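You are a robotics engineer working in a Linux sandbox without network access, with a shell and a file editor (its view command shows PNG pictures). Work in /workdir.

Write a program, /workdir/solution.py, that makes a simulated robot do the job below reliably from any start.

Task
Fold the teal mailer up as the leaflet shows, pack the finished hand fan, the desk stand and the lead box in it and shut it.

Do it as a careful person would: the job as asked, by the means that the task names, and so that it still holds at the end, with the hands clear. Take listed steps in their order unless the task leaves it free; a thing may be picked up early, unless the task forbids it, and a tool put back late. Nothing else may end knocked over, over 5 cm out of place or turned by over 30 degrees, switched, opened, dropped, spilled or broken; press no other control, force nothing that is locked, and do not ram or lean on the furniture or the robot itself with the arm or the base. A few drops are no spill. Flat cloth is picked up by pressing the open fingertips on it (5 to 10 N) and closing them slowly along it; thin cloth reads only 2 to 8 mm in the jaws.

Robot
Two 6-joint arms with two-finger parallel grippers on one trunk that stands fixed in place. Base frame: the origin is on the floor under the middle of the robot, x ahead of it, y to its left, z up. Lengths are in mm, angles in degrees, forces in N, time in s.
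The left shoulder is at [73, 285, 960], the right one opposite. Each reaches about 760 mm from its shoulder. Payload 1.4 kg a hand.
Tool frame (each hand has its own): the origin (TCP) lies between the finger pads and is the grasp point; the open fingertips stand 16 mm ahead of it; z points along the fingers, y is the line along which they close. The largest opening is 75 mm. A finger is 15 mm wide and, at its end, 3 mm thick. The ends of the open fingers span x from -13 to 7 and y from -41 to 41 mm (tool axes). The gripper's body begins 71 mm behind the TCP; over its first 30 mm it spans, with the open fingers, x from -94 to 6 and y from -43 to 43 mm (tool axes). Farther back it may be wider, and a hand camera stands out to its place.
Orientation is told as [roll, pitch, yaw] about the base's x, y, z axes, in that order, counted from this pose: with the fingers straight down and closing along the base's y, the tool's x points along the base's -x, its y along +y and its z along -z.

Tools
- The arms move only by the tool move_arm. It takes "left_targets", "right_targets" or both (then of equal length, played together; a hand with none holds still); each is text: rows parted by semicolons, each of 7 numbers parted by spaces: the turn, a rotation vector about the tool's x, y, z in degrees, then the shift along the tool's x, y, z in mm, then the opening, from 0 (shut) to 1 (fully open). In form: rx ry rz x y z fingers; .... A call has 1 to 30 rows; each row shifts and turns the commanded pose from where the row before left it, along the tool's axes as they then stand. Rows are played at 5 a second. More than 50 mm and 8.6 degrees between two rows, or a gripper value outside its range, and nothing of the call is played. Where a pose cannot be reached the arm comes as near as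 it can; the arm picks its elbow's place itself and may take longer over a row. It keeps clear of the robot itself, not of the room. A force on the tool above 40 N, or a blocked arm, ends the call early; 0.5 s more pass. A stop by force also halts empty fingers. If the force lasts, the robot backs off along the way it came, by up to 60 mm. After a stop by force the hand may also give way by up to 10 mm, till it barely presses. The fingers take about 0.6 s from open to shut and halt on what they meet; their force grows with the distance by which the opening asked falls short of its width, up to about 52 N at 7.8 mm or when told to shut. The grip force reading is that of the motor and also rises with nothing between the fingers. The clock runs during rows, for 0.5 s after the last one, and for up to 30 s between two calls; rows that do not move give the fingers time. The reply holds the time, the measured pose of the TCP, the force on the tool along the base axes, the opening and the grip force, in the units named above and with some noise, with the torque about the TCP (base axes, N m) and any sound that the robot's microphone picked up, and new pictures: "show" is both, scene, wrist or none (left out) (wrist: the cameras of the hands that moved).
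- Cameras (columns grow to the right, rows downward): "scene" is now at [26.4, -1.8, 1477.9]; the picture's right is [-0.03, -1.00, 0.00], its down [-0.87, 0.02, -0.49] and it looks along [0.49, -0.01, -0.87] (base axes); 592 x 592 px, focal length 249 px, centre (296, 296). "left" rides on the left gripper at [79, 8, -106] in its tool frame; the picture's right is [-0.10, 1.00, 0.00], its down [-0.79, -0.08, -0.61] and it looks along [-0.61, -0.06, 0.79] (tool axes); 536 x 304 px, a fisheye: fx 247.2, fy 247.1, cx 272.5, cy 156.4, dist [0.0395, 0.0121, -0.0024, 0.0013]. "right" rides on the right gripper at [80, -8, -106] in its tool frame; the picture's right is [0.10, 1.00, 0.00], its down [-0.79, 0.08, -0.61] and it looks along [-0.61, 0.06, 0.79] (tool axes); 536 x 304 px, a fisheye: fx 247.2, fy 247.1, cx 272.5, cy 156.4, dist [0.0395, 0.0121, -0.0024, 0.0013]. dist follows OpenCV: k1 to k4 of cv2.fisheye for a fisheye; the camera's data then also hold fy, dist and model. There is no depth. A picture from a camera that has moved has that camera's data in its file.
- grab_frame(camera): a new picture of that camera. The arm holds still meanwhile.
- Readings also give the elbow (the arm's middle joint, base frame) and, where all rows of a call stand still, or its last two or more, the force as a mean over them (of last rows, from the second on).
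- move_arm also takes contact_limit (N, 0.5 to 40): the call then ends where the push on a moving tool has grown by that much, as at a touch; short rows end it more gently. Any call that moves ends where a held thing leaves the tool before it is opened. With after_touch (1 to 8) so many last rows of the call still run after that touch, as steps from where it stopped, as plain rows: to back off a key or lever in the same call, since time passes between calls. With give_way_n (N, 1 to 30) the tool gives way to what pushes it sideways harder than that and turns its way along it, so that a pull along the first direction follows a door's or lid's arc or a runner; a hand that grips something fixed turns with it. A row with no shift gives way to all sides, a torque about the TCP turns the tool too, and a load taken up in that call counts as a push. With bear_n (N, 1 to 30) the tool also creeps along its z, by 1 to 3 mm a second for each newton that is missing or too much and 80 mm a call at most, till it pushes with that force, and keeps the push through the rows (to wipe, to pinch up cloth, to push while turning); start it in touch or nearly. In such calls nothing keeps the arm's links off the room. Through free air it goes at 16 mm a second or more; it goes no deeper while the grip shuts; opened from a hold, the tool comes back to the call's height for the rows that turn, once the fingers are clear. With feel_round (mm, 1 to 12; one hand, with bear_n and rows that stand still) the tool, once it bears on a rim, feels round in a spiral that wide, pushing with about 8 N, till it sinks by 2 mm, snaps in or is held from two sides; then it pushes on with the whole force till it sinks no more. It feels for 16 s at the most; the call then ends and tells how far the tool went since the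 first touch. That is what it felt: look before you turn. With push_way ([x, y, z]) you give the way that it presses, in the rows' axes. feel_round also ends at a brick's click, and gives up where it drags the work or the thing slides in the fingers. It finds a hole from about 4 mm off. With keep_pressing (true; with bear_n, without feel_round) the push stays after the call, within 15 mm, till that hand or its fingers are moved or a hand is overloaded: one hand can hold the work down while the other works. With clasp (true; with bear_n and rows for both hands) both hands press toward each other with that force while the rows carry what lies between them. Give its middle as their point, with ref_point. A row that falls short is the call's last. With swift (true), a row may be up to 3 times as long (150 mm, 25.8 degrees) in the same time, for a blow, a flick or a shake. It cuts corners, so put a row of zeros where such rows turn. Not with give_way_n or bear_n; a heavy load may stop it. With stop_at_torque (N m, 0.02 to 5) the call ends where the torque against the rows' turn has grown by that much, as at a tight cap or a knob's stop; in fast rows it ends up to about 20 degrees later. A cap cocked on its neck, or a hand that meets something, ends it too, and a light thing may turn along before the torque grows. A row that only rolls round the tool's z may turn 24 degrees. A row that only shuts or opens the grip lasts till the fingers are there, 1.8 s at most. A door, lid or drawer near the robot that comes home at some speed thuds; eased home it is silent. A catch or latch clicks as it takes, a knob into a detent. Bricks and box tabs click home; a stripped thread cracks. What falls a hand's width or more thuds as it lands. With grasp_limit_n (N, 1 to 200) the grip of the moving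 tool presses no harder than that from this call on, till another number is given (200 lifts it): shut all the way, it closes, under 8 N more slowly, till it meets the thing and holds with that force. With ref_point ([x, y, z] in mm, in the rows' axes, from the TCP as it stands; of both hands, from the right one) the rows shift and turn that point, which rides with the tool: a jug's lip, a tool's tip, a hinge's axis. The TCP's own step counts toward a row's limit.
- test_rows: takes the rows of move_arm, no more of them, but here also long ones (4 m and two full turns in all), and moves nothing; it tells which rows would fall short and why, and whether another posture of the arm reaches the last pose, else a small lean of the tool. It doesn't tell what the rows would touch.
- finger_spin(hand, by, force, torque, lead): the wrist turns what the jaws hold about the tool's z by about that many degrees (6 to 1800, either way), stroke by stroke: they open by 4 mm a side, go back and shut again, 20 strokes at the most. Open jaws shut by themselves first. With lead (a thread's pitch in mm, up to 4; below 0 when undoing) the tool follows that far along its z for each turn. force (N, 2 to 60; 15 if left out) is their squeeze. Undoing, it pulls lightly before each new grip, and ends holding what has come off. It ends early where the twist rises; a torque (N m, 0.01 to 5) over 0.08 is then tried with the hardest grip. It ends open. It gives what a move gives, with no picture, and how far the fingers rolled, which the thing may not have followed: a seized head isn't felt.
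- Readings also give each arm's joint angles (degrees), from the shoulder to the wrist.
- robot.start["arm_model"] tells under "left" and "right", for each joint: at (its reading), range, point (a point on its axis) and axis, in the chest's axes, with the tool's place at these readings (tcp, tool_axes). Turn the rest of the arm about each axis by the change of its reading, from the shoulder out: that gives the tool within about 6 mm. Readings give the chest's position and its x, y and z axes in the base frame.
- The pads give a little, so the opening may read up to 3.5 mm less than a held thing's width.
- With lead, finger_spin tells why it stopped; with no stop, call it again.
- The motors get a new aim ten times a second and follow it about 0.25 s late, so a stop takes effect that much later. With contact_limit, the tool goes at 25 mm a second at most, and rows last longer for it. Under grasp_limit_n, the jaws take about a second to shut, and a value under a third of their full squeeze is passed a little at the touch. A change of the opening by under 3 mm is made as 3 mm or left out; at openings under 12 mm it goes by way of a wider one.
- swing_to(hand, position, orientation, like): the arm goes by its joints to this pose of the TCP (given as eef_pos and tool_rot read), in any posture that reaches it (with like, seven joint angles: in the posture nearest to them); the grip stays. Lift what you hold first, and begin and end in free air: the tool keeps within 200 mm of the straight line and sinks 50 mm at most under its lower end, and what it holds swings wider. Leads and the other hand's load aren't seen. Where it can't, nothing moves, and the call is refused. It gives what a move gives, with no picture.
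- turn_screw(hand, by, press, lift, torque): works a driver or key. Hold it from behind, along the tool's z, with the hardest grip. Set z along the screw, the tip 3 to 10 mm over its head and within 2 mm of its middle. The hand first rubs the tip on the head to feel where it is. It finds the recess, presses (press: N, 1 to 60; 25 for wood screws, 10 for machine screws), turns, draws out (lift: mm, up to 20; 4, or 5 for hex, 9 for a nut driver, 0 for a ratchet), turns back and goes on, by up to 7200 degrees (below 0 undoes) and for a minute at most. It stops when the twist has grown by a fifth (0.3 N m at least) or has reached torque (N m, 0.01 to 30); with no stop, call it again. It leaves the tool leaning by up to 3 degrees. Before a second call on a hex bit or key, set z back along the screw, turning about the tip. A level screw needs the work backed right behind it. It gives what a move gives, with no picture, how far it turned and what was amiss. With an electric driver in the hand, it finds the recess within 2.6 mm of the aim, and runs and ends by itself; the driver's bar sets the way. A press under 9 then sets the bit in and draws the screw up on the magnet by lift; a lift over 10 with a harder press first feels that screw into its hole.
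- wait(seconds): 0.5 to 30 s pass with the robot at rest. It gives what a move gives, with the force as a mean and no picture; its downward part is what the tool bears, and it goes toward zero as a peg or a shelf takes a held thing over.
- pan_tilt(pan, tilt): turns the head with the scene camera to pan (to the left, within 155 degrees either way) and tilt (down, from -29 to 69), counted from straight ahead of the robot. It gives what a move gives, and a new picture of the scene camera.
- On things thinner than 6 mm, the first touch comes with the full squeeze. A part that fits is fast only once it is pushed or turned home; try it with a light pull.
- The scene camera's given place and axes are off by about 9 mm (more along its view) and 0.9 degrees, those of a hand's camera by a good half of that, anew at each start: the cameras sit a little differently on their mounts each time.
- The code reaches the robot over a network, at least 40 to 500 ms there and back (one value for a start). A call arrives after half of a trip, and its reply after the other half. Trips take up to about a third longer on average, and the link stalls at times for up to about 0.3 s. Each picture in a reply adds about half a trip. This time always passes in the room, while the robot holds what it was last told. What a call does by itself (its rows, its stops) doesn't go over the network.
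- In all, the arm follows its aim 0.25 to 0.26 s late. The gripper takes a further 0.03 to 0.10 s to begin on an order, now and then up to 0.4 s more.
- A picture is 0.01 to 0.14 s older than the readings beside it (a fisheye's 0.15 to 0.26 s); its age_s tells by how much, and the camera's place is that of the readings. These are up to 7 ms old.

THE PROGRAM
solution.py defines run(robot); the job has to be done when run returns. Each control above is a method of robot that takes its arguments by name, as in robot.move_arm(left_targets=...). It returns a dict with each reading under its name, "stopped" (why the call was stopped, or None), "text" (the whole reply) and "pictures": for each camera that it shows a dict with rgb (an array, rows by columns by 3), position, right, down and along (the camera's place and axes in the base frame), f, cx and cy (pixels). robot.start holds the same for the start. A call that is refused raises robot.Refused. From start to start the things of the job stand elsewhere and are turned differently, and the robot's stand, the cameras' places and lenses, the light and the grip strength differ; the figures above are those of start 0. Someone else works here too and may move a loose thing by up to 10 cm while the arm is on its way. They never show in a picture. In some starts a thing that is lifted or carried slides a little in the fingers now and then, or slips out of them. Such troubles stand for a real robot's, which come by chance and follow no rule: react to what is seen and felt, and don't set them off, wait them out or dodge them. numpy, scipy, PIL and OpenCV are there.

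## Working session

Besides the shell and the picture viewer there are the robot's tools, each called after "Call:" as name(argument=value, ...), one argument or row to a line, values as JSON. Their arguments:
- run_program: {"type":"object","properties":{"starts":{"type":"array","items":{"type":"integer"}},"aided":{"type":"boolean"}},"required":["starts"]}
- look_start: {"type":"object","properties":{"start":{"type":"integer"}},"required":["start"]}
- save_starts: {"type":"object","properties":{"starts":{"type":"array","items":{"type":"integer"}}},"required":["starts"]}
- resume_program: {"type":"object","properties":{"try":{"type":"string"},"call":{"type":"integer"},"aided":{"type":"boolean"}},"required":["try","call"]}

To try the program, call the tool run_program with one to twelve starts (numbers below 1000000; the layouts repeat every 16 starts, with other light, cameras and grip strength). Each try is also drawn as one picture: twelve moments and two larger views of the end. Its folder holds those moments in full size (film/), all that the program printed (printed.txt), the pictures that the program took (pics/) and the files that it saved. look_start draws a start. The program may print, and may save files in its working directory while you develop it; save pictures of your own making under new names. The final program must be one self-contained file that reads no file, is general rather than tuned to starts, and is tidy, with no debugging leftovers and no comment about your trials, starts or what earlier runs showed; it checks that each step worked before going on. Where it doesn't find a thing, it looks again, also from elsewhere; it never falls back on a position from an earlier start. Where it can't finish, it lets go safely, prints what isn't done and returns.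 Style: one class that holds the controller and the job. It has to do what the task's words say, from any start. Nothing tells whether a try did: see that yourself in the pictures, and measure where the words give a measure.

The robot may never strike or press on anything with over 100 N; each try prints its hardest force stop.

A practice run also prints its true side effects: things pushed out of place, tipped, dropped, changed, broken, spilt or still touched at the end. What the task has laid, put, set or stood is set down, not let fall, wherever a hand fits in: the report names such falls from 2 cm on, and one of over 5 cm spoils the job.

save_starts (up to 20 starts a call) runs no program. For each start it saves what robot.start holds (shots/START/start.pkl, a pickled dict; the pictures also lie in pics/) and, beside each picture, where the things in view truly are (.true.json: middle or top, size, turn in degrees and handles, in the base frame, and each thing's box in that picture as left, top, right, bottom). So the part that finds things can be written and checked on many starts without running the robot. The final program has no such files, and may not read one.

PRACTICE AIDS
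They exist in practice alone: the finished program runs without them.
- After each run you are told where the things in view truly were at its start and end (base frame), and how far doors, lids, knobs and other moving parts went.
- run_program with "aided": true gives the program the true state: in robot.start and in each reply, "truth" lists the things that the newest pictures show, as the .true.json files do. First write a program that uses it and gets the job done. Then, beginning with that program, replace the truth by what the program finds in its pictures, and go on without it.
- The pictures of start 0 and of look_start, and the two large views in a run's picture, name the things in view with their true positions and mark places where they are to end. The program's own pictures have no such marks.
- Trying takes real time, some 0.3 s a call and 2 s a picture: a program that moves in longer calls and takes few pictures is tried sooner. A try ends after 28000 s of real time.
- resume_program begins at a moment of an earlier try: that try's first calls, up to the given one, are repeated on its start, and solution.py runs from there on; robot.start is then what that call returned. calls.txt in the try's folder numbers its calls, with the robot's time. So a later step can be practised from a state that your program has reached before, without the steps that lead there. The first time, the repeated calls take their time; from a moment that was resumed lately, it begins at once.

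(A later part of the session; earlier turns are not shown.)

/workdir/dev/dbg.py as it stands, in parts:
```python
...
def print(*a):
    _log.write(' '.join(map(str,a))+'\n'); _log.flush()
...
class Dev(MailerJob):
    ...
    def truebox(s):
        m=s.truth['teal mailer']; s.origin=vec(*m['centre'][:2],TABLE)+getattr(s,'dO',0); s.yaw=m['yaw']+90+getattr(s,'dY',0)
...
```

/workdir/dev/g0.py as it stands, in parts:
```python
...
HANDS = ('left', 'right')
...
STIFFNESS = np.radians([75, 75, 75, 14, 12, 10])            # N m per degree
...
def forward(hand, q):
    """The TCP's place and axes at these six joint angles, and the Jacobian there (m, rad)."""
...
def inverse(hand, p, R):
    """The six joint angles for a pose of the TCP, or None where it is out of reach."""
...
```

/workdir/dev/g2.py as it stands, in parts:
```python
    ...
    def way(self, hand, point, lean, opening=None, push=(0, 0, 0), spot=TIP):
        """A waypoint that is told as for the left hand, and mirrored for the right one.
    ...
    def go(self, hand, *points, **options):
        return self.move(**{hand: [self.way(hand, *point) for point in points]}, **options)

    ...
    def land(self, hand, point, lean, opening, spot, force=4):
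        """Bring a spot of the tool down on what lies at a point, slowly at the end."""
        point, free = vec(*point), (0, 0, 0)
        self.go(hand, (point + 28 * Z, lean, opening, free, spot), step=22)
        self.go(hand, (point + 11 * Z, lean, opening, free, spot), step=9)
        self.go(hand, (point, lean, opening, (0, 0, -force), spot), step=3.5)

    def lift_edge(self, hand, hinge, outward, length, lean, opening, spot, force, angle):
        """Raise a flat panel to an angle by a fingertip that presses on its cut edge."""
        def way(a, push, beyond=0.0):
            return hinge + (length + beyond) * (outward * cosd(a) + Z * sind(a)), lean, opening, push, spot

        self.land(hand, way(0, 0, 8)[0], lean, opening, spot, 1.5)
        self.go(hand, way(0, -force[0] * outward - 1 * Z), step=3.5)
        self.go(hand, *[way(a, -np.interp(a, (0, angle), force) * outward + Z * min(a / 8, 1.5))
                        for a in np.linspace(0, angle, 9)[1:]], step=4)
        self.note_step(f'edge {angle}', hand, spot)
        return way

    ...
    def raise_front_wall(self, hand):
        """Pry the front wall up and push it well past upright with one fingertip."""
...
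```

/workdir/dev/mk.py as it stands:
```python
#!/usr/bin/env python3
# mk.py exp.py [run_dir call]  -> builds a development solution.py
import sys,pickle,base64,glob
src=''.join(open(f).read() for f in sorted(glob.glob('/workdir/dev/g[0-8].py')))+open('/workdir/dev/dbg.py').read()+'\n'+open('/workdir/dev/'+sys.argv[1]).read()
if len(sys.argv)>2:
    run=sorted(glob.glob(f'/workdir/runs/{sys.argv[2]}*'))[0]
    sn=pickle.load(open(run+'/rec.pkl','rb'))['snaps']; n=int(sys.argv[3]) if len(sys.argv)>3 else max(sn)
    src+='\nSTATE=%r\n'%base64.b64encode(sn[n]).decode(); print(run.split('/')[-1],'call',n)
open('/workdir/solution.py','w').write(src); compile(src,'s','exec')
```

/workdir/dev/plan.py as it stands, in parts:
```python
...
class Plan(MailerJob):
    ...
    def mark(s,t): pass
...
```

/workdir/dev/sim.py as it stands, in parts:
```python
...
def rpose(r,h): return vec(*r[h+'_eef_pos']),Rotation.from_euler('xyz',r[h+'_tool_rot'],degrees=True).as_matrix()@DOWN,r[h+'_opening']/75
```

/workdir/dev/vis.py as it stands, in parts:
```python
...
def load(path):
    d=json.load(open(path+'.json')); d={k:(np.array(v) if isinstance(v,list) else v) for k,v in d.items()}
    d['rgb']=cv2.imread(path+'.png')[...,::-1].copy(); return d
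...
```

```bash
cd /workdir; cat runs/033_start0/log.txt; python3 dev/jq.py 33 110:131 left; ls runs/033_start0 runs/033_start0/pics | head -60; cat dev/jq.py dev/sheet.py dev/plan.py dev/t.py
```

```text
carried [401.4  -2.1  -3.7]
carried [407.6   0.5  -0. ]
[107 168s] slid: l [-16.3 151.2   4.8] e=[-1.3  1.2  1.8] r=1.2 F=[-2.4  1.   8.6] o=0.0 | box 395 3 741 -1 0 lwing=16
[109 170s] slid: l [ -9.6 196.5 113.8] e=[ 5.4 -3.5  3.8] r=1.5 F=[ 0.  -0.3 -0.6] o=0.0 | box 395 3 742 0 0 lwing=16
[407.6   0.5 740. ] -0.011592643268555136
== MARK slid call 109 t 170.1
[121 189s] edge 28: l [-73.9  40.2  57.7] e=[ 46.9 -13.8  27.5] r=10.2 F=[-0.3 -0.3 -2. ] o=74.8 | box 399 5 741 0 0 bw=73
[124 193s] left: l [-133.5   53.2   17.7] e=[ 5.1 -0.8  1.9] r=1.7 F=[-0.3 -0.2  2.7] o=74.8 | box 399 5 741 0 0 bw=73
[130 204s] edge 55: l [-85.   46.5  63.5] e=[14.6 -7.5 12.8] r=3.7 F=[-1.2 -0.2 -2.2] o=30.2 | box 402 6 741 -2 0 bw=73
[132 206s] fw 88: l [-48.6  52.3  59.4] e=[18.5 -1.7 10. ] r=3.8 F=[-2.4  0.4  0.5] o=30.2 | box 402 6 741 -2 0 bw=73
[134 208s] fw 115.0: l [-28.1  58.5  56.6] e=[12.7  4.5  1.9] r=3.2 F=[-3.6  0.8  0.1] o=30.2 | box 402 6 741 -2 0 bw=73 lwing=16
[136 210s] fw 145.0: l [-14.8  61.1  27.3] e=[ 2.5  7.1 -8.7] r=2.4 F=[-2.3  0.4  0.6] o=30.2 | box 403 6 741 -2 0 bw=73 lwing=16
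[138 216s] pressed: l [-14.   60.6  27.9] e=[ 3.4  6.6 -8.1] r=2.4 F=[-1.9  0.3  0.7] o=30.2 | box 403 7 741 -2 0 bw=73 lwing=16
[142 223s] front wall: l [-72.5 240.4 141.1] e=[-2.5  0.4  1.1] r=0.5 F=[-2.3 -1.1  0.4] o=30.2 | box 402 6 741 -2 0 bw=73
== MARK fw call 142 t 222.7
== MARK end call 142 t 222.7
110 goal [-14.6 200.9 110. ] cmd [-20.9 204.4 120.5] read [-26.8 205.1 111.6] F [-0.2  0.4  0. ] 
    qc [ 12.6  15.6 110.1  47.7  70.3 -69. ] q [ 13.   16.4 111.2  47.   70.9 -68.5] hd [-1. -1. -1.  1. -1. -1.]
111 goal [-14.6 200.9 110. ] cmd [-20.9 204.4 120.5] read [-26.6 205.1 111.8] F [ 0.   0.3 -1.4] 
    qc [ 12.6  15.6 110.1  47.7  70.3 -69. ] q [ 12.9  16.4 111.1  47.1  70.9 -68.5] hd [-1. -1. -1.  1. -1. -1.]
112 goal [-14.6 200.9 110. ] cmd [-20.9 204.4 120.5] read [-26.3 205.1 112. ] F [ 0.8 -0.7 -1. ] 
    qc [ 12.6  15.6 110.1  47.7  70.3 -69. ] q [ 13.   16.3 111.1  47.   71.  -68.4] hd [-1. -1. -1.  1. -1. -1.]
113 goal [-14.6 200.9 110. ] cmd [-20.9 204.4 120.5] read [-26.3 205.1 112.3] F [-0.1 -0.7 -1.8] 
    qc [ 12.6  15.6 110.1  47.7  70.3 -69. ] q [ 13.   16.3 111.1  47.1  71.  -68.4] hd [-1. -1. -1.  1. -1. -1.]
114 goal [-14.6 200.9 110. ] cmd [-20.9 204.4 120.5] read [-26.2 205.  112.5] F [-0.1 -0.3 -1.7] 
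    qc [ 12.6  15.6 110.1  47.7  70.3 -69. ] q [ 12.9  16.3 111.1  47.1  70.9 -68.5] hd [-1. -1. -1.  1. -1. -1.]
115 goal [-94.7  88.  124.4] cmd [-96.   91.7 123.2] read [-106.    96.   118.6] F [ 1.  -0.6 -0.1] 
    qc [ 33.3  -7.6 142.7  10.3  68.6 -47.8] q [ 33.   -7.1 142.   14.2  67.2 -49.8] hd [ 1. -1.  1. -1.  1.  1.]
116 goal [-101.    52.    42.4] cmd [-103.    57.1   30.3] read [-103.4   56.7   33.5] F [1.4 0.5 1.8] 
    qc [ 40.9  15.  147.8 -18.1  73.3 -41.4] q [ 40.5  14.2 147.4 -16.7  72.2 -42.2] hd [ 1.  1.  1. -1.  1.  1.]
117 goal [-101.    52.    25.4] cmd [-102.8   56.9   12.9] read [-104.1   56.8   15.4] F [-0.1  0.   0.5] 
    qc [ 40.9  19.6 148.4 -23.5  73.3 -41.4] q [ 40.9  18.8 148.  -21.7  72.9 -41.8] hd [ 1.  1.  1. -1.  1.  1.]
118 goal [-101.    52.    14.4] cmd [-107.3   61.3   -3. ] read [-106.8   59.1    1.3] F [-0.1  0.6  1.3] 
    qc [ 40.9  23.2 148.9 -26.2  73.4 -41.3] q [ 40.9  22.2 148.6 -25.   73.  -41.8] hd [ 1.  1.  1. -1.  1.  1.]
119 goal [-93.   52.   14.4] cmd [-41.1  52.1  28.8] read [-54.7  54.4  21.2] F [-1.   0.2  0.4] 
    qc [ 37.6  22.6 143.4 -28.4  76.5 -46.3] q [ 38.2  22.6 144.3 -27.   76.  -45.3] hd [-1.  1. -1.  1. -1. -1.]
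120 goal [-85.5  52.   44.6] cmd [-37.3  45.5  74.4] read [-42.3  46.5  65.8] F [-0.3 -0.3 -2. ] 
    qc [ 37.   13.4 141.  -18.   74.2 -46.7] q [ 37.6  14.4 142.  -19.6  74.9 -46. ] hd [-1. -1. -1.  1. -1. -1.]
122 goal [-85.5  52.   44.6] cmd [-37.3  45.5  74.4] read [-43.6  47.8  64.9] F [-0.8 -0.5 -2.4] 
    qc [ 37.   13.4 141.  -18.   74.2 -46.7] q [ 37.5  14.3 141.9 -18.9  74.8 -46.1] hd [-1. -1. -1.  1. -1. -1.]
123 goal [-103.4   52.    30.3] cmd [-105.1   56.9   18. ] read [-100.7   58.3   22.2] F [-0.3 -0.2  2.7] 
    qc [ 41.3  18.  148.7 -22.2  73.5 -41.2] q [ 41.1  17.1 148.2 -21.   74.4 -41.7] hd [ 1.  1.  1. -1.  1.  1.]
125 goal [-120.3   49.9   36.3] cmd [-124.8   57.6   28.4] read [-121.6   54.    28.1] F [ 1.6 -1.4 -1.7] 
    qc [ 44.2  12.9 151.2 -19.4  75.4 -38.7] q [ 44.2  13.7 150.8 -20.4  75.1 -39.2] hd [ 1.  -1.   1.   0.4  1.   1. ]
126 goal [-120.3   49.9   19.3] cmd [-121.4   54.4    7.2] read [-123.4   55.1    9.3] F [1.  0.3 1.5] 
    qc [ 44.2  19.7 151.8 -27.8  75.4 -38.7] q [ 44.3  18.8 151.3 -25.3  75.2 -39. ] hd [ 1.  1.  1. -1.  1.  1.]
127 goal [-120.3   49.9    8.3] cmd [-125.6   58.8   -8.5] read [-125.3   56.7   -4.7] F [-0.1 -0.3  1.1] 
    qc [ 44.2  23.6 152.2 -30.7  75.5 -38.7] q [ 44.3  22.6 151.8 -29.5  75.2 -39. ] hd [ 1.  1.  1. -1.  1.  1.]
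128 goal [-112.3   49.9    8.3] cmd [-80.6  51.4   9.6] read [-90.   52.1   6.6] F [-0.7 -0.5  0.9] 
    qc [ 41.3  23.3 147.7 -30.5  76.9 -43. ] q [ 41.8  23.1 148.1 -29.2  76.2 -42. ] hd [-1.  1. -1.  1. -1. -1.]
129 goal [-85.9  49.9  59.1] cmd [-67.8  46.5  71.5] read [-73.7  49.1  62.6] F [-1.2 -0.2 -2.2] 
    qc [ 38.3  10.7 141.1 -10.2  71.7 -45.2] q [ 38.9  11.5 142.4 -11.7  72.7 -44.5] hd [-1. -1. -1.  1. -1. -1.]
131 goal [-53.5  49.9  57.7] cmd [-36.9  56.   54.9] read [-38.   55.4  58. ] F [-2.4  0.5  0.5] 
    qc [ 34.1  17.8 134.7  -7.6  70.3 -48.8] q [ 34.5  16.8 135.8  -8.8  71.  -47.9] hd [-1.  1. -1.  1. -1. -1.]
runs/033_start0:
calls.txt
film
film.png
log.txt
pics
printed.txt
rec.pkl
solution.py

runs/033_start0/pics:
126_scene.json
126_scene.png
135_scene.json
135_scene.png
137_scene.json
137_scene.png
150_scene.json
150_scene.png
153_scene.json
153_scene.png
160_scene.json
160_scene.png
162_scene.json
162_scene.png
164_scene.json
164_scene.png
166_scene.json
166_scene.png
168_scene.json
168_scene.png
172_scene.json
172_scene.png
exec(open('/workdir/dev/sim.py').read())
run=sorted(glob.glob(f'/workdir/runs/{int(sys.argv[1]):03d}_*'))[0]; a,b=map(int,sys.argv[2].split(':')); h=sys.argv[3]
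for c in pickle.load(open(run+'/rec.pkl','rb'))['rec']:
    if a<=c['n']<=b and c['control']!='grab_frame':
        p,R,_=rpose(c['r'],h); o,w=c['box']; A=turn(Z,w); f=lambda p,R:(p+16*R[:,2]-o)@A
        print(c['n'],'goal',f(*c['goal'][h]),'cmd',f(*c['cmd'][h]),'read',f(p,R),'F',vec(*c['r'][h+'_wrist_force']),'\n    qc',inverse(h,*c['cmd'][h]),'q',inverse(h,p,R),'hd',c['heading'][h])
import cv2,numpy as np,glob,sys,os
# sheet.py run cam first last [x0 y0 x1 y1 scale] 
run=sorted(glob.glob(f'/workdir/runs/{int(sys.argv[1]):03d}_*'))[0]; cam=sys.argv[2]
sel=sys.argv[3]
fs=sorted(glob.glob(f'{run}/pics/*_{cam}.png'),key=lambda f:int(os.path.basename(f).split('_')[0]))
num=lambda f:int(os.path.basename(f).split('_')[0])
if ':' in sel:
    a,b,*st=map(int,sel.split(':')); fs=[f for f in fs if a<=num(f)<=b][::st[0] if st else 1]
else:
    fs=[f for f in fs if num(f) in map(int,sel.split(','))]
crop=list(map(float,sys.argv[4:9])) if len(sys.argv)>4 else None
ims=[]
for f in fs:
    im=cv2.imread(f)
    if 'scene' not in f: im=cv2.rotate(im,cv2.ROTATE_180)
    if crop:
        x0,y0,x1,y1=map(int,crop[:4]); im=cv2.resize(im[y0:y1,x0:x1],None,fx=crop[4],fy=crop[4],interpolation=cv2.INTER_CUBIC)
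    im=(255*(im/255.)**0.8).astype(np.uint8)
    cv2.putText(im,os.path.basename(f)[:-4],(3,14),0,0.5,(0,255,255),1); ims.append(im)
n=max(1,min(len(ims),1400//ims[0].shape[1]))
while len(ims)%n: ims.append(ims[0]*0)
out=np.vstack([np.hstack(ims[i:i+n]) for i in range(0,len(ims),n)])
cv2.imwrite('/workdir/view/'+os.environ.get('O','a')+'.png',out); print(len(fs),out.shape)
exec(open('/workdir/dev/cl.py').read())
class Plan(MailerJob):
    "checks the waypoints of the stages offline"
    def __init__(s,box=(350,0,0)):
        s.origin,s.yaw,s.box=vec(box[0],box[1],TABLE),box[2],box
        s.goal={h:(vec(240,430*SIDE[h],960),DOWN) for h in HANDS}; s.opening={h:1 for h in HANDS}; s.a={}; s.skip=('base',); s.worst={}; s.verbose=0; s.poses=[]; s.held=None
        s.angle=s.a
    def call(s,*a,**k): return {'stopped':None}
    def settle(s,*a,**k): pass
    def mark(s,t): pass
    def debug(s,*a): print(*a)
    def pose(s,h): return s.goal[h]
    def move(s,left=None,right=None,**k):
        W={h:w for h,w in (('left',left),('right',right)) if w}
        for i in range(max(map(len,W.values()))):
            old=dict(s.goal)
            for h,w in W.items():
                p=(*w[min(i,len(w)-1)],None,None,None,None)[:4]
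                s.goal[h]=tuple(o if n is None else n for o,n in zip(s.goal[h],p)); s.opening[h]=s.opening[h] if p[2] is None else p[2]
            n=int(max(np.linalg.norm(s.goal[h][0]-old[h][0]) for h in W)/40)+1
            for t in np.linspace(0,1,n+1)[1:]:
                P={h:(old[h][0]+t*(s.goal[h][0]-old[h][0]),old[h][1]@from_rotvec(t*to_rotvec(old[h][1].T@s.goal[h][1])),s.opening[h]) for h in HANDS}
                s.check(P,W)
            s.poses.append((dict(s.a),P))
        return {'stopped':None}
    def check(s,P,W):
        def up(k,v):
            if k not in s.worst or v[0]<s.worst[k][0]: s.worst[k]=v
        up('arms',arms(P['left'],P['right']))
        for h in W:
            p,R,g=P[h]; w=p-166.3*R[:,2]-44*R[:,0]; at=tuple(int(v) for v in s.to_box(p+16*R[:,2]))
            up('slack',(round(slack(h,p,R)),h[0],at)); up('deck',(*deck(h,P[h]),h[0]))
            c=clear(h,P[h],s.a,s.skip,s.box); up('box',(*c[:3],h[0],at)); up('low',(c[3],h[0]))
    def note_step(s,tag,hand=None,spot=None,cam=None):
        if s.worst: print(f'{tag:12s}',str(s.worst).replace('np.float64','').replace('np.str_','').replace("'",'').replace('(','').replace(')',''))
        s.worst={}
        if hasattr(s,'hook'): s.hook(tag)
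exec(open('/workdir/dev/cl.py').read())
box=(385,0,0)
def sc(x):
    P=HP('right',(x[0],x[1],3),x[2:5],box=box); c=clear('right',P,dict(bw=145),('base','fw','row','rwt','riw','rfe'),box)
    return dict(box=c[0],low=c[3]-5,deck=deck('right',P)[0]-10,slack=slack('right',*P[:2])*1.5)
optimize(sc,(-50,40,30,0,30),(-20,100,62,40,140),n=300)
box=(405,0,0)
def sc(x):
    H=HP('right',(x[0],x[1],3),x[2:5],box=box); d={}
    for k,a,pt,g in(('a',0,(-136,x[5],0),1),('b',143,(-24,x[5],31),0.4)):
        W=HP('left',pt,(x[6],x[7],90),g,(7,-37.5*g,16),box); A=dict(bw=88,fw=a)
        d['arms'+k]=arms(W,H)[0]-25; d['wslack'+k]=slack('left',*W[:2]); d['wdeck'+k]=deck('left',W)[0]
        d['wbox'+k]=clear('left',W,A,('base','fw'),box)[0]
    d['hbox']=clear('right',H,dict(bw=88,fw=140),('base','fw'),box)[0];d['hfw']=clear('right',H,dict(bw=88,fw=140),('base',),box)[0]+12; d['hslack']=slack('right',*H[:2]); d['lever']=(140-x[1]-x[5])/2; d['tip']=50-x[0]
    return d
optimize(sc,(5,20,20,0,40,25,20,14),(40,90,50,30,130,70,42,20),n=300)
```

```bash
cd /workdir; cat dev/sim.py dev/cl.py; ls start0 start0/pics view
```

```text
import sys,glob,json,pickle
exec(''.join(open(f).read() for f in sorted(glob.glob('/workdir/dev/g[0-8].py'))))
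from scipy.spatial import ConvexHull,cKDTree
np.set_printoptions(precision=1,suppress=True,linewidth=200)
def boxv(x,y,z): return np.array([[a,b,c] for a in x for b in y for c in z],float)
def cyl(a,b,r,n=12):
    a=vec(*a);b=vec(*b);d=unit(b-a);u=unit(np.cross(d,[.3,.5,.8]));v=np.cross(d,u)
    return np.array([e+r*(u*np.cos(t)+v*np.sin(t)) for e in(a,b) for t in np.arange(n)*2*np.pi/n])
def frames(hand,q):
    s=SIDE[hand]
    pts=np.array([[60,0,960],[80,0,960],[80,0,1224],[325,0,1284],[399,0,1284],[399,0,1284]],float)+300*s*Y
    axes=np.array([-s*Z,Y,Y,Y,s*Z,-s*X]);T=from_rotvec(axes*(q-vec(0,0,90,0,90,0))[:,None]);R=np.eye(3);p=np.zeros(3);out=[]
    for i in range(6):
        p,R=R@(pts[i]-T[i]@pts[i])+p,R@T[i]; out.append((p+R@(300*s*Y),R))
    return out
def handparts(hand,g):
    o=37.5*g; P={}
    for sg,n in ((1,'f+'),(-1,'f-')):
        a=np.array([[7,0,16],[-7,0,16],[7,3,16],[-7,3,16],[8,0,-18],[8,12,-18],[-35,0,-22],[-35,11,-22],[10,0,-52],[10,24,-52],[-50,0,-52],[-50,24,-52]],float)
        b=np.array([[-35,0,-22],[-35,11,-22],[-58,0,-38],[-58,22,-38],[-95,0,-50],[-95,34,-50],[-95,0,-66],[-95,34,-66],[10,0,-52],[10,24,-52],[10,0,-62],[10,24,-62]],float)
        for v,m in ((a,n),(b,n+'root')): P[m]=(v+[0,o,0])*[1,sg,1]
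    P['plate']=boxv((-94,6),(-43,43),(-85,-62)); P['block']=boxv((-94,-70),(-15,15),(-106,-85))
    P['motor']=cyl((-44,0,-85),(-44,0,-195),29)
    y=8*SIDE[hand]; P['rod']=boxv((-20,85),(y-5,y+5),(-125,-115))
    P['cam']=(boxv((-14,14),(-14,14),(-22,2))@turn(Y,-37.5).T)+[79,y,-106]
    return P
def parts(hand,p,R,g):
    P={k:v@R.T+p for k,v in handparts(hand,g).items()}
    q=inverse(hand,p,R)
    if q is None: return P
    F=frames(hand,q); tr=lambda v,i:v@F[i][1].T+F[i][0]
    P['m5']=tr(cyl((399,0,1284+33),(399,0,1284+88),30),3)
    P['l4']=tr(np.vstack([cyl((325,-33,1284),(325,33,1284),32),boxv((360,375),(-25,25),(1284,1284+70))]),3)
    P['fore']=tr(np.vstack([boxv((130,),(-33,33),(1248,1320)),boxv((300,),(-27,27),(1258,1312))]),2)
    P['elbow']=tr(np.vstack([cyl((80,-45,1224),(80,45,1224),42),boxv((100,140),(-40,40),(1250,1325))]),2)
    P['upper']=tr(boxv((50,110),(-33,33),(990,1200)),1)
    return P
def surface(v,d=5):
    H=ConvexHull(v);out=[]
    for t in v[H.simplices]:
        n=int(max(np.linalg.norm(t-np.roll(t,1,0),axis=1))/d)+1
        i,j=np.meshgrid(np.arange(n+1),np.arange(n+1));m=i+j<=n
        out.append(t[0]+np.outer(i[m]/n,t[1]-t[0])+np.outer(j[m]/n,t[2]-t[0]))
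    P=np.vstack(out); return P[np.unique(np.round(P/(d*.7)).astype(int),axis=0,return_index=True)[1]]
def gjk(A,B):
    "distance between convex vertex sets (0 when they overlap)"
    from scipy.optimize import nnls
    D=(A[:,None]-B[None]).reshape(-1,3); w,_=nnls(np.vstack([D.T,np.full(len(D),1e4)]),np.r_[0,0,0,1e4]); return np.linalg.norm(w@D)
def gap(P,Q,skip=()):
    best=(1e9,'','')
    c=[(np.linalg.norm(a.mean(0)-b.mean(0))-np.linalg.norm(a-a.mean(0),axis=1).max()-np.linalg.norm(b-b.mean(0),axis=1).max(),k,l) for k,a in P.items() for l,b in Q.items() if k not in skip and l not in skip and (k,l) not in skip]
    for lb,k,l in sorted(c):
        if lb>best[0]: break
        best=min(best,(round(float(gjk(P[k],Q[l])),1),k,l))
    return best
WING=[(133,101.7),(137.5,116),(147,131),(165,147.5),(185,158),(228,158),(249,101.7)]
def panels(a):
    "a: dict of hinge angles (fw bw lid tf, l/r + fe be ow wt iw lw) -> convex slabs in the box frame"
    out={}
    def hinge(T,pt,ax,name):
        R=turn(ax,a.get(name,0)); pt=vec(*pt,1.5); return (T[0]+T[1]@(pt-R@pt),T[1]@R)
    def put(n,T,poly): out[n]=np.array([[x,y,z] for z in(0,3) for x,y in poly],float)@T[1].T+T[0]
    I=(np.zeros(3),np.eye(3)); rc=lambda x0,x1,w:[(x0,-w),(x1,-w),(x1,w),(x0,w)]
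    put('base',I,rc(-64,64,113.3)); fw=hinge(I,(-64,0),Y,'fw');put('fw',fw,rc(-128.3,-64,109.8))
    bw=hinge(I,(64,0),-Y,'bw');put('bw',bw,rc(64,129,109.8)); lid=hinge(bw,(129,0),-Y,'lid');put('lid',lid,rc(129,253.7,101.7))
    put('tf',hinge(lid,(253.7,0),-Y,'tf'),[(253.7,-98),(297,-98),(308,-93),(312,-83),(312,83),(308,93),(297,98),(253.7,98)])
    for s,n in((1,'l'),(-1,'r')):
        m=lambda P,sx=1:[(x*sx,y*s) for x,y in P]; ear=[(67,109.8),(125.8,109.8),(125.8,144),(112,170),(70,170),(67,167)]
        put(n+'fe',hinge(fw,(0,s*109.8),s*X,n+'fe'),m(ear,-1)); put(n+'be',hinge(bw,(0,s*109.8),s*X,n+'be'),m(ear))
        ow=hinge(I,(0,s*113.3),s*X,n+'ow');put(n+'ow',ow,m([(-65.5,113.3),(65.5,113.3),(65.5,178.3),(-65.5,178.3)]))
        wt=hinge(ow,(0,s*178.3),s*X,n+'wt');put(n+'wt',wt,m([(-61.5,178.3),(61.5,178.3),(61.5,185),(-61.5,185)]))
        put(n+'iw',hinge(wt,(0,s*185),s*X,n+'iw'),m([(-61.5,185),(61.5,185),(59,249),(-59,249)]))
        put(n+'lw',hinge(lid,(0,s*101.7),s*X,n+'lw'),m(WING))
    return out
def draw(groups,eye,target,size=440,scale=0.9):
    d=unit(vec(*target)-vec(*eye)); r=unit(np.cross(d,Z if abs(d[2])<.99 else X)); dn=np.cross(d,r); A=np.column_stack([r,dn,d])
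    im=np.full((size,size,3),235,np.uint8); zb=np.full((size,size),1e9); yy,xx=np.mgrid[:size,:size]
    for P,col in groups:
        for k,v in P.items():
            c=(v-vec(*target))@A*scale+[size/2,size/2,0]; H=ConvexHull(c); m=np.zeros((size,size),np.uint8)
            o=ConvexHull(c[:,:2]).vertices; cv2.fillPoly(m,[np.round(c[o,:2]).astype(np.int32)],1); idx=np.nonzero(m)
            E=H.equations[H.equations[:,2]<-1e-3]
            if not len(idx[0]) or not len(E): continue
            zz=-(E[:,0,None]*idx[1]+E[:,1,None]*idx[0]+E[:,3,None])/E[:,2,None]; f=zz.argmax(0); z=np.minimum(zz.max(0),c[:,2].max()); ok=z<zb[idx]
            sh=0.6+0.4*(E[:,:3]@unit([-.4,-.7,-.6])); zb[idx[0][ok],idx[1][ok]]=z[ok]; im[idx[0][ok],idx[1][ok]]=np.clip(sh[f[ok],None]*np.array(col),0,255)
    return im
O=vec(360,0,TABLE)
def tp(pt,R,g,spot=(0,0,16)): return (O+vec(*pt)-R@vec(*spot),R,g)
def scene(a,L=None,Rr=None):
    g=[({k:v+O for k,v in panels(a).items()},(170,180,60))]
    if L: g.append((parts('left',*L),(90,90,200)))
    if Rr: g.append((parts('right',*Rr),(200,120,90)))
    return g
def sheet(scenes,views=((-1,-.35,.6),),fn='a',size=340,scale=0.7,tgt=(20,0,70)):
    ims=[]
    for g in scenes:
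        for v in views: ims.append(draw(g,O+vec(*tgt)+vec(*v)*1000,O+vec(*tgt),size,scale))
    n=min(len(ims),1380//size)
    while len(ims)%n: ims.append(ims[0]*0)
    cv2.imwrite(f'/workdir/view/{fn}.png',np.vstack([np.hstack(ims[i:i+n]) for i in range(0,len(ims),n)]))
def loadpic(path):
    d=json.load(open(path+'.json')); d={k:(np.array(v) if isinstance(v,list) else v) for k,v in d.items()}
    d['rgb']=cv2.imread(path+'.png')[...,::-1].copy(); return d
def rpose(r,h): return vec(*r[h+'_eef_pos']),Rotation.from_euler('xyz',r[h+'_tool_rot'],degrees=True).as_matrix()@DOWN,r[h+'_opening']/75
exec(open('/workdir/dev/sim.py').read())
import functools
M=np.diag([1.,-1,1])
def G(hand,out=0,near=0,yaw=0):
    R=from_rotvec(vec(-out,-near,0))@turn(Z,-yaw)@DOWN
    return R if hand=='left' else M@R@M
@functools.lru_cache(None)
def hsurf(hand,g):
    P={k:surface(v,4 if k[0]=='f' else 7) for k,v in handparts(hand,g).items()}
    return np.vstack(list(P.values())),np.concatenate([[k]*len(v) for k,v in P.items()])
LK={'m5':(3,surface(cyl((399,0,1284+33),(399,0,1284+98),30),10)),'l4':(3,surface(np.vstack([cyl((325,-33,1284),(325,33,1284),32),boxv((360,375),(-25,25),(1284,1284+70))]),10)),
 'fore':(2,surface(np.vstack([boxv((130,),(-33,33),(1248,1320)),boxv((300,),(-27,27),(1258,1312))]),14))}
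def cloud(hand,p,R,g):
    P,N=hsurf(hand,round(g,1)); P=[P@R.T+p]; N=[N]; q=inverse(hand,p,R)
    if q is not None:
        F=frames(hand,q)
        for k,(i,v) in LK.items(): P.append(v@F[i][1].T+F[i][0]); N.append([k]*len(v))
    return np.vstack(P),np.concatenate(N)
@functools.lru_cache(64)
def _ptree(items,skip):
    P={k:surface(v,4) for k,v in panels(dict(items)).items() if k not in skip}
    return cKDTree(np.vstack(list(P.values()))),np.concatenate([[k]*len(v) for k,v in P.items()])
def ptree(a,skip=()): return _ptree(tuple(sorted(a.items())),tuple(skip))
def HP(hand,pt,o,g=0,spot=(0,0,16),box=(350,0,0)):
    "pt and spot are given for the left hand and mirrored for the right"
    m=vec(1,SIDE[hand],1); A=turn(Z,box[2]); R=A@G(hand,*o)
    return vec(box[0],box[1],TABLE)+A@(vec(*pt)*m)-R@(vec(*spot)*m),R,g
def clear(hand,pose,a,skip=(),box=(350,0,0),tip=0):
    P,N=cloud(hand,*pose); P=(P-vec(box[0],box[1],TABLE))@turn(Z,box[2]); T,L=ptree(a,skip)
    if tip:
        z=((P@turn(Z,box[2]).T+vec(box[0],box[1],TABLE))-pose[0])@pose[1][:,2]; k=(z<16-tip)|~np.char.startswith(N,'f'); k|=N=='fore'; P,N=P[k],N[k]
    d,i=T.query(P,distance_upper_bound=60); j=d.argmin(); body=~np.isin(N,('f+','f-'))
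    return (round(min(d[j],60),1),N[j],L[i[j]] if d[j]<60 else '-',round(P[body,2].min()))
def arms(L,R):
    A,NA=cloud('left',*L); B,NB=cloud('right',*R); d,i=cKDTree(A).query(B,distance_upper_bound=120); j=d.argmin()
    return (round(min(d[j],120)),NA[i[j]] if d[j]<120 else '-',NB[j])
BOXES=[(x,y,w) for x in (310,400) for y in (-40,50) for w in (-8,8)]
def sl(hand,pt,o,g=0,spot=(0,0,16),boxes=BOXES):
    out=[]
    for b in boxes:
        p,R,_=HP(hand,pt,o,g,spot,b); w=p-166.3*R[:,2]-44*R[:,0]
        out.append(slack(hand,p,R))
    return round(min(out))
def deck(hand,pose):
    P,N=cloud(hand,*pose); d=np.hypot(np.maximum(P[:,0]-175,0),np.maximum(np.abs(P[:,2]-838)-32,0)); j=d.argmin(); return round(d[j]),N[j]
def optimize(score,lo,hi,n=250,seed=0,x0=None):
    "score(x) -> dict of margins; maximises the least"
    rng=np.random.default_rng(seed); lo,hi=vec(*lo),vec(*hi); f=lambda d:min(d.values())+0.03*np.mean(np.minimum(list(d.values()),50))
    best=(-1e9,)
    for i in range(n):
        x=vec(*x0) if i==0 and x0 is not None else lo+(hi-lo)*rng.random(len(lo)) if i<n//6 else np.clip(best[1]+(hi-lo)*rng.normal(size=len(lo))*0.25*(1.1-i/n)*(rng.random(len(lo))<0.5),lo,hi)
        d=score(np.round(x))
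        if f(d)>best[0]: best=(f(d),np.round(x),d)
    print(best[1],{k:round(float(v)) for k,v in best[2].items()}); return best[1]
start0:
pics

start0/pics:
000_left.json
000_left.png
000_right.json
000_right.png
000_scene.json
000_scene.png

view:
a.png
all0.png
all1.png
b.png
leaf.png
mosaic.png
```

View /workdir/view/leaf.png

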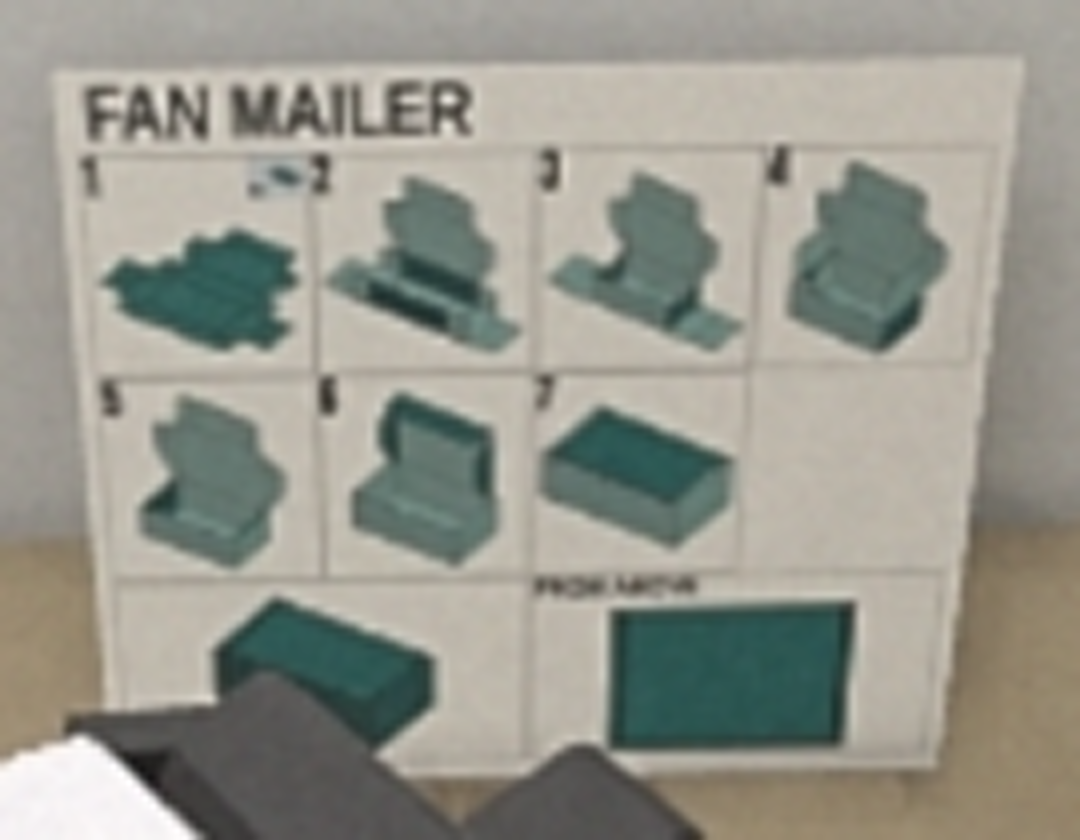

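```bash
cd /workdir; python3 dev/sheet.py 33 scene 137,150,160 180 200 420 420 1.9; cat runs/033_start0/printed.txt | tail -30
```

```text
3 (418, 1368, 3)
```

View /workdir/view/a.png

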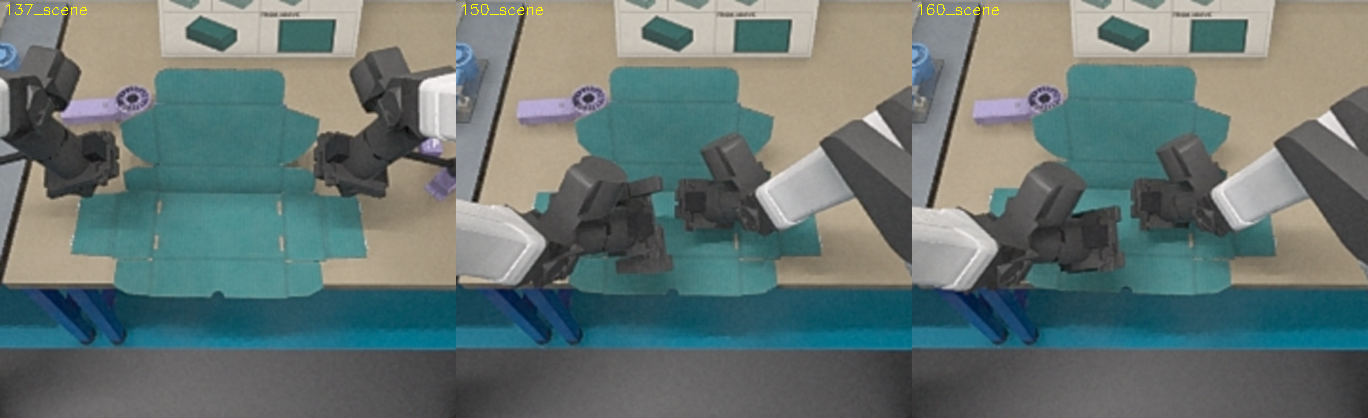

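```bash
cd /workdir; python3 - <<'E'
import re
s=open('dev/g2.py').read()
s=s.replace("""        self.land(hand, way(0, 0, 8)[0], lean, opening, spot, 1.5)
        self.go(hand, way(0, -force[0] * outward - 1 * Z), step=3.5)
""","""        self.land(hand, way(-2, 0, 9)[0], lean, opening, spot, 1.5)
        self.go(hand, way(-2, -1.5 * Z, -5), way(-1, -force[0] * outward - 1 * Z), step=3.5)
""")
open('dev/g2.py','w').write(s)
E
cat > dev/e12.py <<'E'
def exp(s):
    s.raise_front_wall('left'); s.truebox(); s.mark('fw')
E
python3 dev/mk.py e12.py 033_start0 109
```

```text
033_start0 call 109
```

Call:
resume_program(
  try="033_start0",
  call=109,
  aided=true,
)

```text
start 0: the program ran to its end; ended at 223 s after 33 calls; force stops 0; side effects: none; picture: runs/034_start0/film.png
truly, at the start (base frame, mm): teal mailer middle [402.0, -107.0, 741.0], turned -88.0 degrees; finished hand fan middle [641.0, 224.0, 762.0], turned 95.0 degrees; teal mailer inside top [406.0, -107.0, 743.0], turned -88.0 degrees; desk stand middle [478.0, -407.0, 753.0], turned -51.0 degrees; lead box middle [575.0, -397.0, 751.0], turned 175.0 degrees; teal mailer left front ear middle [303.0, 29.0, 741.0], turned to -0.0 degrees (shut 90.0, open 0.0); teal mailer front wall middle [306.0, -109.0, 741.0], turned to 0.0 degrees (shut 90.0, open 0.0); teal mailer left outer wall middle [398.0, 39.0, 741.0], turned to 0.0 degrees (shut 90.0, open 0.0); teal mailer left wall top middle [397.0, 75.0, 741.0], turned to 0.0 degrees (shut 90.0, open 0.0); teal mailer left inner wall middle [396.0, 110.0, 741.0], turned to 0.0 degrees (shut 90.0, open 0.0); teal mailer left back ear middle [493.0, 35.0, 741.0], turned to 0.0 degrees (shut 90.0, open 0.0); folded orange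 t-shirt middle [510.0, -624.0, 769.0], turned -89.0 degrees; teal mailer right front ear middle [311.0, -248.0, 741.0], turned to -0.0 degrees (shut 90.0, open 0.0); folded orange t-shirt middle [516.0, -632.0, 749.0], turned -91.0 degrees; teal mailer back wall middle [499.0, -104.0, 741.0], turned to -0.0 degrees (shut 90.0, open 0.0); teal mailer right outer wall middle [406.0, -253.0, 741.0], turned to 0.0 degrees (shut 90.0, open 0.0)
truly, at the end (base frame, mm): teal mailer middle [410.0, 7.0, 741.0], turned -93.0 degrees; finished hand fan middle [641.0, 224.0, 762.0], turned 95.0 degrees; teal mailer inside top [414.0, 6.0, 743.0], turned -93.0 degrees; desk stand middle [478.0, -407.0, 753.0], turned -51.0 degrees; lead box middle [575.0, -397.0, 751.0], turned 175.0 degrees; teal mailer right lid wing middle [506.0, -126.0, 864.0], turned to 0.2 degrees (shut 90.0, open 0.0); teal mailer right back ear middle [476.0, -136.0, 771.0], turned to -1.0 degrees (shut 90.0, open 0.0); teal mailer right outer wall middle [402.0, -139.0, 742.0], turned to 0.0 degrees (shut 90.0, open 0.0); teal mailer lid middle [513.0, 0.0, 863.0], turned to 0.4 degrees (shut 90.0, open 0.0); teal mailer back wall middle [484.0, 2.0, 773.0], turned to 72.0 degrees (shut 90.0, open 0.0); teal mailer right wall top middle [400.0, -175.0, 742.0], turned to 0.5 degrees (shut 90.0, open 0.0); teal mailer right front ear middle [307.0, -126.0, 742.0], turned to 0.1 degrees (shut 90.0, open 0.0); teal mailer right inner wall middle [398.0, -210.0, 742.0], turned to -0.1 degrees (shut 90.0, open 0.0); teal mailer tuck flap middle [541.0, -1.0, 950.0], turned to -0.9 degrees (shut 90.0, open 0.0); teal mailer front wall middle [314.0, 12.0, 742.0], turned to 0.0 degrees (shut 90.0, open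 0.0); teal mailer left front ear middle [323.0, 150.0, 742.0], turned to 1.0 degrees (shut 90.0, open 0.0)
truly, parts that move: teal mailer left front ear turns from 90 (shut) to 0 (open) degrees: -0 at the start, -0 to 1.3 on the way, 1 at the end; teal mailer front wall turns from 90 (shut) to 0 (open) degrees: 0 at the start, 0 to 2.8 on the way, 0 at the end; teal mailer left outer wall turns from 90 (shut) to 0 (open) degrees: 0 at the start, 0 to 0.3 on the way, 0 at the end; teal mailer left wall top turns from 90 (shut) to 0 (open) degrees: 0 at the start, 0 to 0.4 on the way, 0.4 at the end; teal mailer left inner wall turns from 90 (shut) to 0 (open) degrees: 0 at the start, 0 to 0 on the way, -0 at the end; teal mailer left back ear turns from 90 (shut) to 0 (open) degrees: 0 at the start, -1.1 to 0 on the way, -1 at the end; teal mailer right front ear turns from 90 (shut) to 0 (open) degrees: -0 at the start, -0 to 0.1 on the way, 0.1 at the end; teal mailer back wall turns from 90 (shut) to 0 (open) degrees: -0 at the start, -0 to 73.4 on the way, 72 at the end
```

```bash
cd /workdir; cat runs/034*/log.txt
```

```text
[121 189s] edge 28: l [-73.4  40.5  57.4] e=[ 47.4 -13.5  27.2] r=10.2 F=[ 0.2  1.  -2. ] o=74.8 | box 411 7 741 -3 0 bw=72
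[124 193s] left: l [-132.9   52.7   18.1] e=[ 5.7 -1.3  2.2] r=1.7 F=[1.  0.7 2. ] o=74.8 | box 411 7 741 -3 0 bw=72
[130 204s] edge 55: l [-85.2  46.7  63. ] e=[14.4 -7.3 12.2] r=3.8 F=[-0.3 -0.4 -1.3] o=30.2 | box 411 7 741 -3 0 bw=72
[132 206s] fw 88: l [-49.4  52.2  58.9] e=[17.8 -1.8  9.5] r=3.8 F=[-2.5  0.7  0.2] o=30.2 | box 411 7 741 -3 0 bw=72
[134 208s] fw 115.0: l [-28.   58.   56.7] e=[12.8  4.   2. ] r=3.2 F=[-1.9  0.1  0.9] o=30.2 | box 411 7 741 -3 0 bw=72
[136 210s] fw 145.0: l [-17.5  62.6  26.4] e=[-0.1  8.6 -9.6] r=2.6 F=[-2.   0.3  0.9] o=30.2 | box 411 7 741 -3 0 bw=72
[138 216s] pressed: l [-14.7  60.9  27.5] e=[ 2.6  6.9 -8.5] r=2.2 F=[-2.1 -0.   0.4] o=30.2 | box 411 7 741 -3 0 bw=72
[142 223s] front wall: l [-72.  239.8 141.7] e=[-2.  -0.2  1.7] r=0.5 F=[-1.7 -0.7 -1.1] o=30.2 | box 410 7 741 -3 0 bw=72
== MARK fw call 142 t 222.7
== MARK end call 142 t 222.7
```

```bash
cd /workdir; python3 dev/jq.py 34 110:120 right | grep goal; python3 dev/jq.py 34 115:130 left | grep goal
```

```text
110 goal [ 26. -88. 100.] cmd [ 20.9 -77.5  90.3] read [ 16.  -81.   93.6] F [ 0.3 -0.5  0.7] 
111 goal [ 26. -48.  31.] cmd [ 29.1 -30.9  30.6] read [ 18.9 -39.5  26.2] F [-0.8 -1.1  0.6] 
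112 goal [ 26. -48.  14.] cmd [ 18.3 -38.7   4.8] read [ 20.8 -38.1  11.1] F [0.3 0.  1.3] 
113 goal [ 26. -48.   3.] cmd [  1.8 -51.1 -23.6] read [ 21.3 -37.9   4.2] F [-2.3 -2.3  9.1] 
114 goal [ 26. -48.   3.] cmd [-37.6 -80.6 -57.5] read [ 20.5 -38.4   2.2] F [-7.1 -4.3 22.4] 
115 goal [ 26. -48.   3.] cmd [-37.6 -80.6 -57.5] read [ 20.5 -38.4   2.1] F [-5.6 -3.3 21.5] 
116 goal [ 26. -48.   3.] cmd [-37.6 -80.6 -57.5] read [ 20.5 -38.4   2.1] F [-6.3 -3.8 21. ] 
117 goal [ 26. -48.   3.] cmd [-37.6 -80.6 -57.5] read [ 20.5 -38.4   2.1] F [-4.5 -3.7 20.9] 
118 goal [ 26. -48.   3.] cmd [-37.6 -80.6 -57.5] read [ 20.5 -38.4   2.1] F [-5.4 -4.3 21.9] 
119 goal [ 26. -48.   3.] cmd [-37.6 -80.6 -57.5] read [ 25.7 -38.    1.7] F [-0.6 -2.1 14.6] 
120 goal [ 26. -48.   3.] cmd [-37.6 -80.6 -57.5] read [ 27.8 -38.    1.6] F [-2.2 -2.4 16.2] 
115 goal [-94.7  88.  124.4] cmd [-96.   91.7 123.2] read [-105.9   96.1  118.5] F [ 0.5 -1.   0. ] 
116 goal [-102.    52.    39.9] cmd [-103.9   57.1   27.7] read [-109.3   60.3   28.8] F [0.4 0.6 0.9] 
117 goal [-102.    52.    22.9] cmd [-103.7   56.9   10.3] read [-105.1   56.9   13. ] F [ 1.2 -0.2  2. ] 
118 goal [-102.    52.    11.9] cmd [-108.2   61.2   -5.5] read [-107.6   59.1   -1.6] F [0.5 0.7 1.7] 
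119 goal [-93.   52.   13.3] cmd [-34.8  47.6  41.9] read [-82.3  64.6   3.6] F [-3.3  1.  -2.6] 
120 goal [-85.5  52.   44.6] cmd [-37.3  45.5  74.4] read [-41.8  46.9  65.5] F [ 0.2  1.  -2. ] 
122 goal [-85.5  52.   44.6] cmd [-37.3  45.5  74.4] read [-43.6  48.2  64.3] F [-0.8  0.1 -1.8] 
123 goal [-103.4   52.    30.3] cmd [-105.1   56.9   18. ] read [-100.1   57.8   22.6] F [1.  0.7 2. ] 
125 goal [-121.2   49.9   33.8] cmd [-118.3   50.6   31.4] read [-120.3   51.1   28. ] F [ 2.2 -0.5 -0.5] 
126 goal [-121.2   49.9   16.8] cmd [-122.2   54.3    4.7] read [-124.2   55.     6.8] F [0.  0.5 1.2] 
127 goal [-121.2   49.9    5.8] cmd [-126.5   58.8  -11. ] read [-126.3   56.9   -7.4] F [0.  0.3 1.9] 
128 goal [-112.3   49.9    7.2] cmd [-73.5  45.9  22. ] read [-89.1  51.2   9. ] F [ 0.2 -0.2 -1.8] 
129 goal [-85.9  49.9  59.1] cmd [-67.8  46.5  71.5] read [-73.9  49.4  62. ] F [-0.3 -0.4 -1.3] 
```

```bash
cd /workdir; python3 dev/jq.py 34 118:119 left; python3 dev/jq.py 34 118:119 right; python3 - <<'E'
exec(open('/workdir/dev/sim.py').read())
rec=pickle.load(open('runs/034_start0/rec.pkl','rb'))['rec']
for c in rec:
    if c['n'] in (118,119):
        r=c['r']; print(r['text'][:900]); print(c['args']['left_targets'][:1500])
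        for h in HANDS:
            p,R,_=rpose(r,h); q=inverse(h,p,R); qc=inverse(h,*c['cmd'][h]); J=forward(h,q)[2]
            print(h,qc-q,np.linalg.solve(J.T,STIFFNESS*(qc-q)), r[h+'_wrist_force'], r[h+'_moment'], np.delete(r[h+'_joint angles'],2),q)
E
```

```text
118 goal [-102.    52.    11.9] cmd [-108.2   61.2   -5.5] read [-107.6   59.1   -1.6] F [0.5 0.7 1.7] 
    qc [ 41.   23.8 149.1 -27.1  73.5 -41.2] q [ 41.1  23.  148.9 -26.4  73.2 -41.4] hd [ 1.  1.  1. -1.  1.  1.]
119 goal [-93.   52.   13.3] cmd [-34.8  47.6  41.9] read [-82.3  64.6   3.6] F [-3.3  1.  -2.6] 
    qc [ 38.2  21.1 144.8 -32.3  78.  -44.5] q [ 39.2  23.2 146.2 -24.6  75.7 -43.1] hd [ 1. -1.  1. -1.  1.  1.]
118 goal [ 26. -48.   3.] cmd [-37.6 -80.6 -57.5] read [ 20.5 -38.4   2.1] F [-5.4 -4.3 21.9] 
    qc [ 34.8  40.7 126.9  -8.8  76.3 -56.2] q [ 34.6  35.2 124.5 -15.4  75.6 -58. ] hd [ 1.  1.  1. -1.  1.  1.]
119 goal [ 26. -48.   3.] cmd [-37.6 -80.6 -57.5] read [ 25.7 -38.    1.7] F [-0.6 -2.1 14.6] 
    qc [ 34.8  40.7 126.9  -8.8  76.3 -56.2] q [ 34.6  35.7 124.6 -17.1  76.5 -58. ] hd [ 1.  1.  1. -1.  1.  1.]
t: 183.4
left_eef_pos: [292.7, 70.1, 751.0]
left_tool_rot: [13.9, -35.6, -92.2]
left_wrist_force: [0.5, 0.7, 1.7]
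left_moment: [0.02, 0.05, -0.05]
left_opening: 74.8
left_grasp_force: 0.0
left_joint angles: [41.1, 23.0, 0.0, 148.9, -26.3, 73.2, -41.4]
left_elbow: [153.0, 219.2, 1202.9]
right_eef_pos: [416.8, -48.0, 754.7]
right_tool_rot: [-26.2, -28.7, 104.0]
right_wrist_force: [-5.4, -4.3, 21.9]
right_moment: [-0.03, 0.01, 0.02]
right_opening: 0.0
right_grasp_force: 33.4
right_joint angles: [34.6, 35.2, 0.0, 124.6, -15.4, 75.6, -58.0]
right_elbow: [202.1, -202.2, 1176.0]
left joints allow a turn about the tool's z of: [70.0, -170.0]
chest position: [-0.4, 0.1, 960.1]
chest axes: [[1.0, 0.0, 0.0004], [0.0, 1.0, 0.0], [-0.0004, 0.0, 1.0]]
head pan, tilt: [0.0, 57.9]
0.179 0.261 -0.114 3.135 -1.734 2.217 1.000; 0.177 0.260 -0.113 3.117 -1.718 2.219 1.000; 0.176 0.258 -0.112 3.100 -1.703 2.220 1.000; 0.175 0.257 -0.111 3.082 -1.687 2.222 1.000
left [-0.1  0.8  0.2 -0.7  0.3  0.1] [ 0.5 -0.8 -6.5 -0.5 -0.4  0.2] [0.5, 0.7, 1.7] [0.02, 0.05, -0.05] [ 41.1  23.  148.9 -26.3  73.2 -41.4] [ 41.1  23.  148.9 -26.4  73.2 -41.4]
right [0.2 5.6 2.4 6.6 0.7 1.7] [  3.9   4.1 -19.2  -0.4   0.2  -0.2] [-5.4, -4.3, 21.9] [-0.03, 0.01, 0.02] [ 34.6  35.2 124.6 -15.4  75.6 -58. ] [ 34.6  35.2 124.5 -15.4  75.6 -58. ]
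t: 185.7
left_eef_pos: [317.2, 74.5, 756.3]
left_tool_rot: [17.3, -34.0, -92.2]
left_wrist_force: [-3.3, 1.0, -2.6]
left_moment: [0.04, 0.04, -0.12]
left_opening: 75.0
left_grasp_force: 0.6
left_joint angles: [39.3, 23.1, 0.0, 146.2, -24.6, 75.8, -43.1]
left_elbow: [156.1, 221.9, 1202.9]
right_eef_pos: [421.6, -47.7, 754.2]
right_tool_rot: [-27.7, -28.4, 104.2]
right_wrist_force: [-0.6, -2.1, 14.6]
right_moment: [-0.05, -0.03, 0.01]
right_opening: 0.0
right_grasp_force: 33.5
right_joint angles: [34.6, 35.8, 0.0, 124.6, -17.1, 76.6, -57.9]
right_elbow: [203.1, -201.1, 1174.0]
left joints allow a turn about the tool's z of: [70.0, -170.0]
chest position: [-0.3, 0.1, 960.1]
chest axes: [[1.0, 0.0, 0.0003], [0.0, 1.0, 0.0], [-0.0003, 0.0, 1.0]]
head pan, tilt: [0.0, 57.9]
2.266 0.639 0.667 1.614 1.329 0.564 1.000; 0.023 -0.043 -0.033 0.011 3.367 0.594 1.000; 0.022 -0.043 -0.033 0.012 3.367 0.594 1.000; 0.022 -0.042 -0.032 0.013 3.368 0.594 1.000; -4.009 -1.357 0.877 -9.072 14.142 -4.813 1.000; -4.379 -1.709 0.814 -12.135 18.550 -3.058 1.000; -4.039 -1.271 1.060 -8.823 18.384 -1.049 1.000; -3.026 -0.799 0.844 -6.337 14.460 -0.959 1.000
left [-1.1 -2.  -1.4 -7.7  2.4 -1.4] [ 0.6  4.   3.6 -1.4 -1.4  0.2] [-3.3, 1.0, -2.6] [0.04, 0.04, -0.12] [ 39.3  23.1 146.2 -24.6  75.8 -43.1] [ 39.2  23.2 146.2 -24.6  75.7 -43.1]
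right [ 0.2  5.   2.4  8.3 -0.2  1.7] [  3.8   3.2 -15.4  -0.7   0.9   0.1] [-0.6, -2.1, 14.6] [-0.05, -0.03, 0.01] [ 34.6  35.8 124.6 -17.1  76.6 -57.9] [ 34.6  35.7 124.6 -17.1  76.5 -58. ]
```

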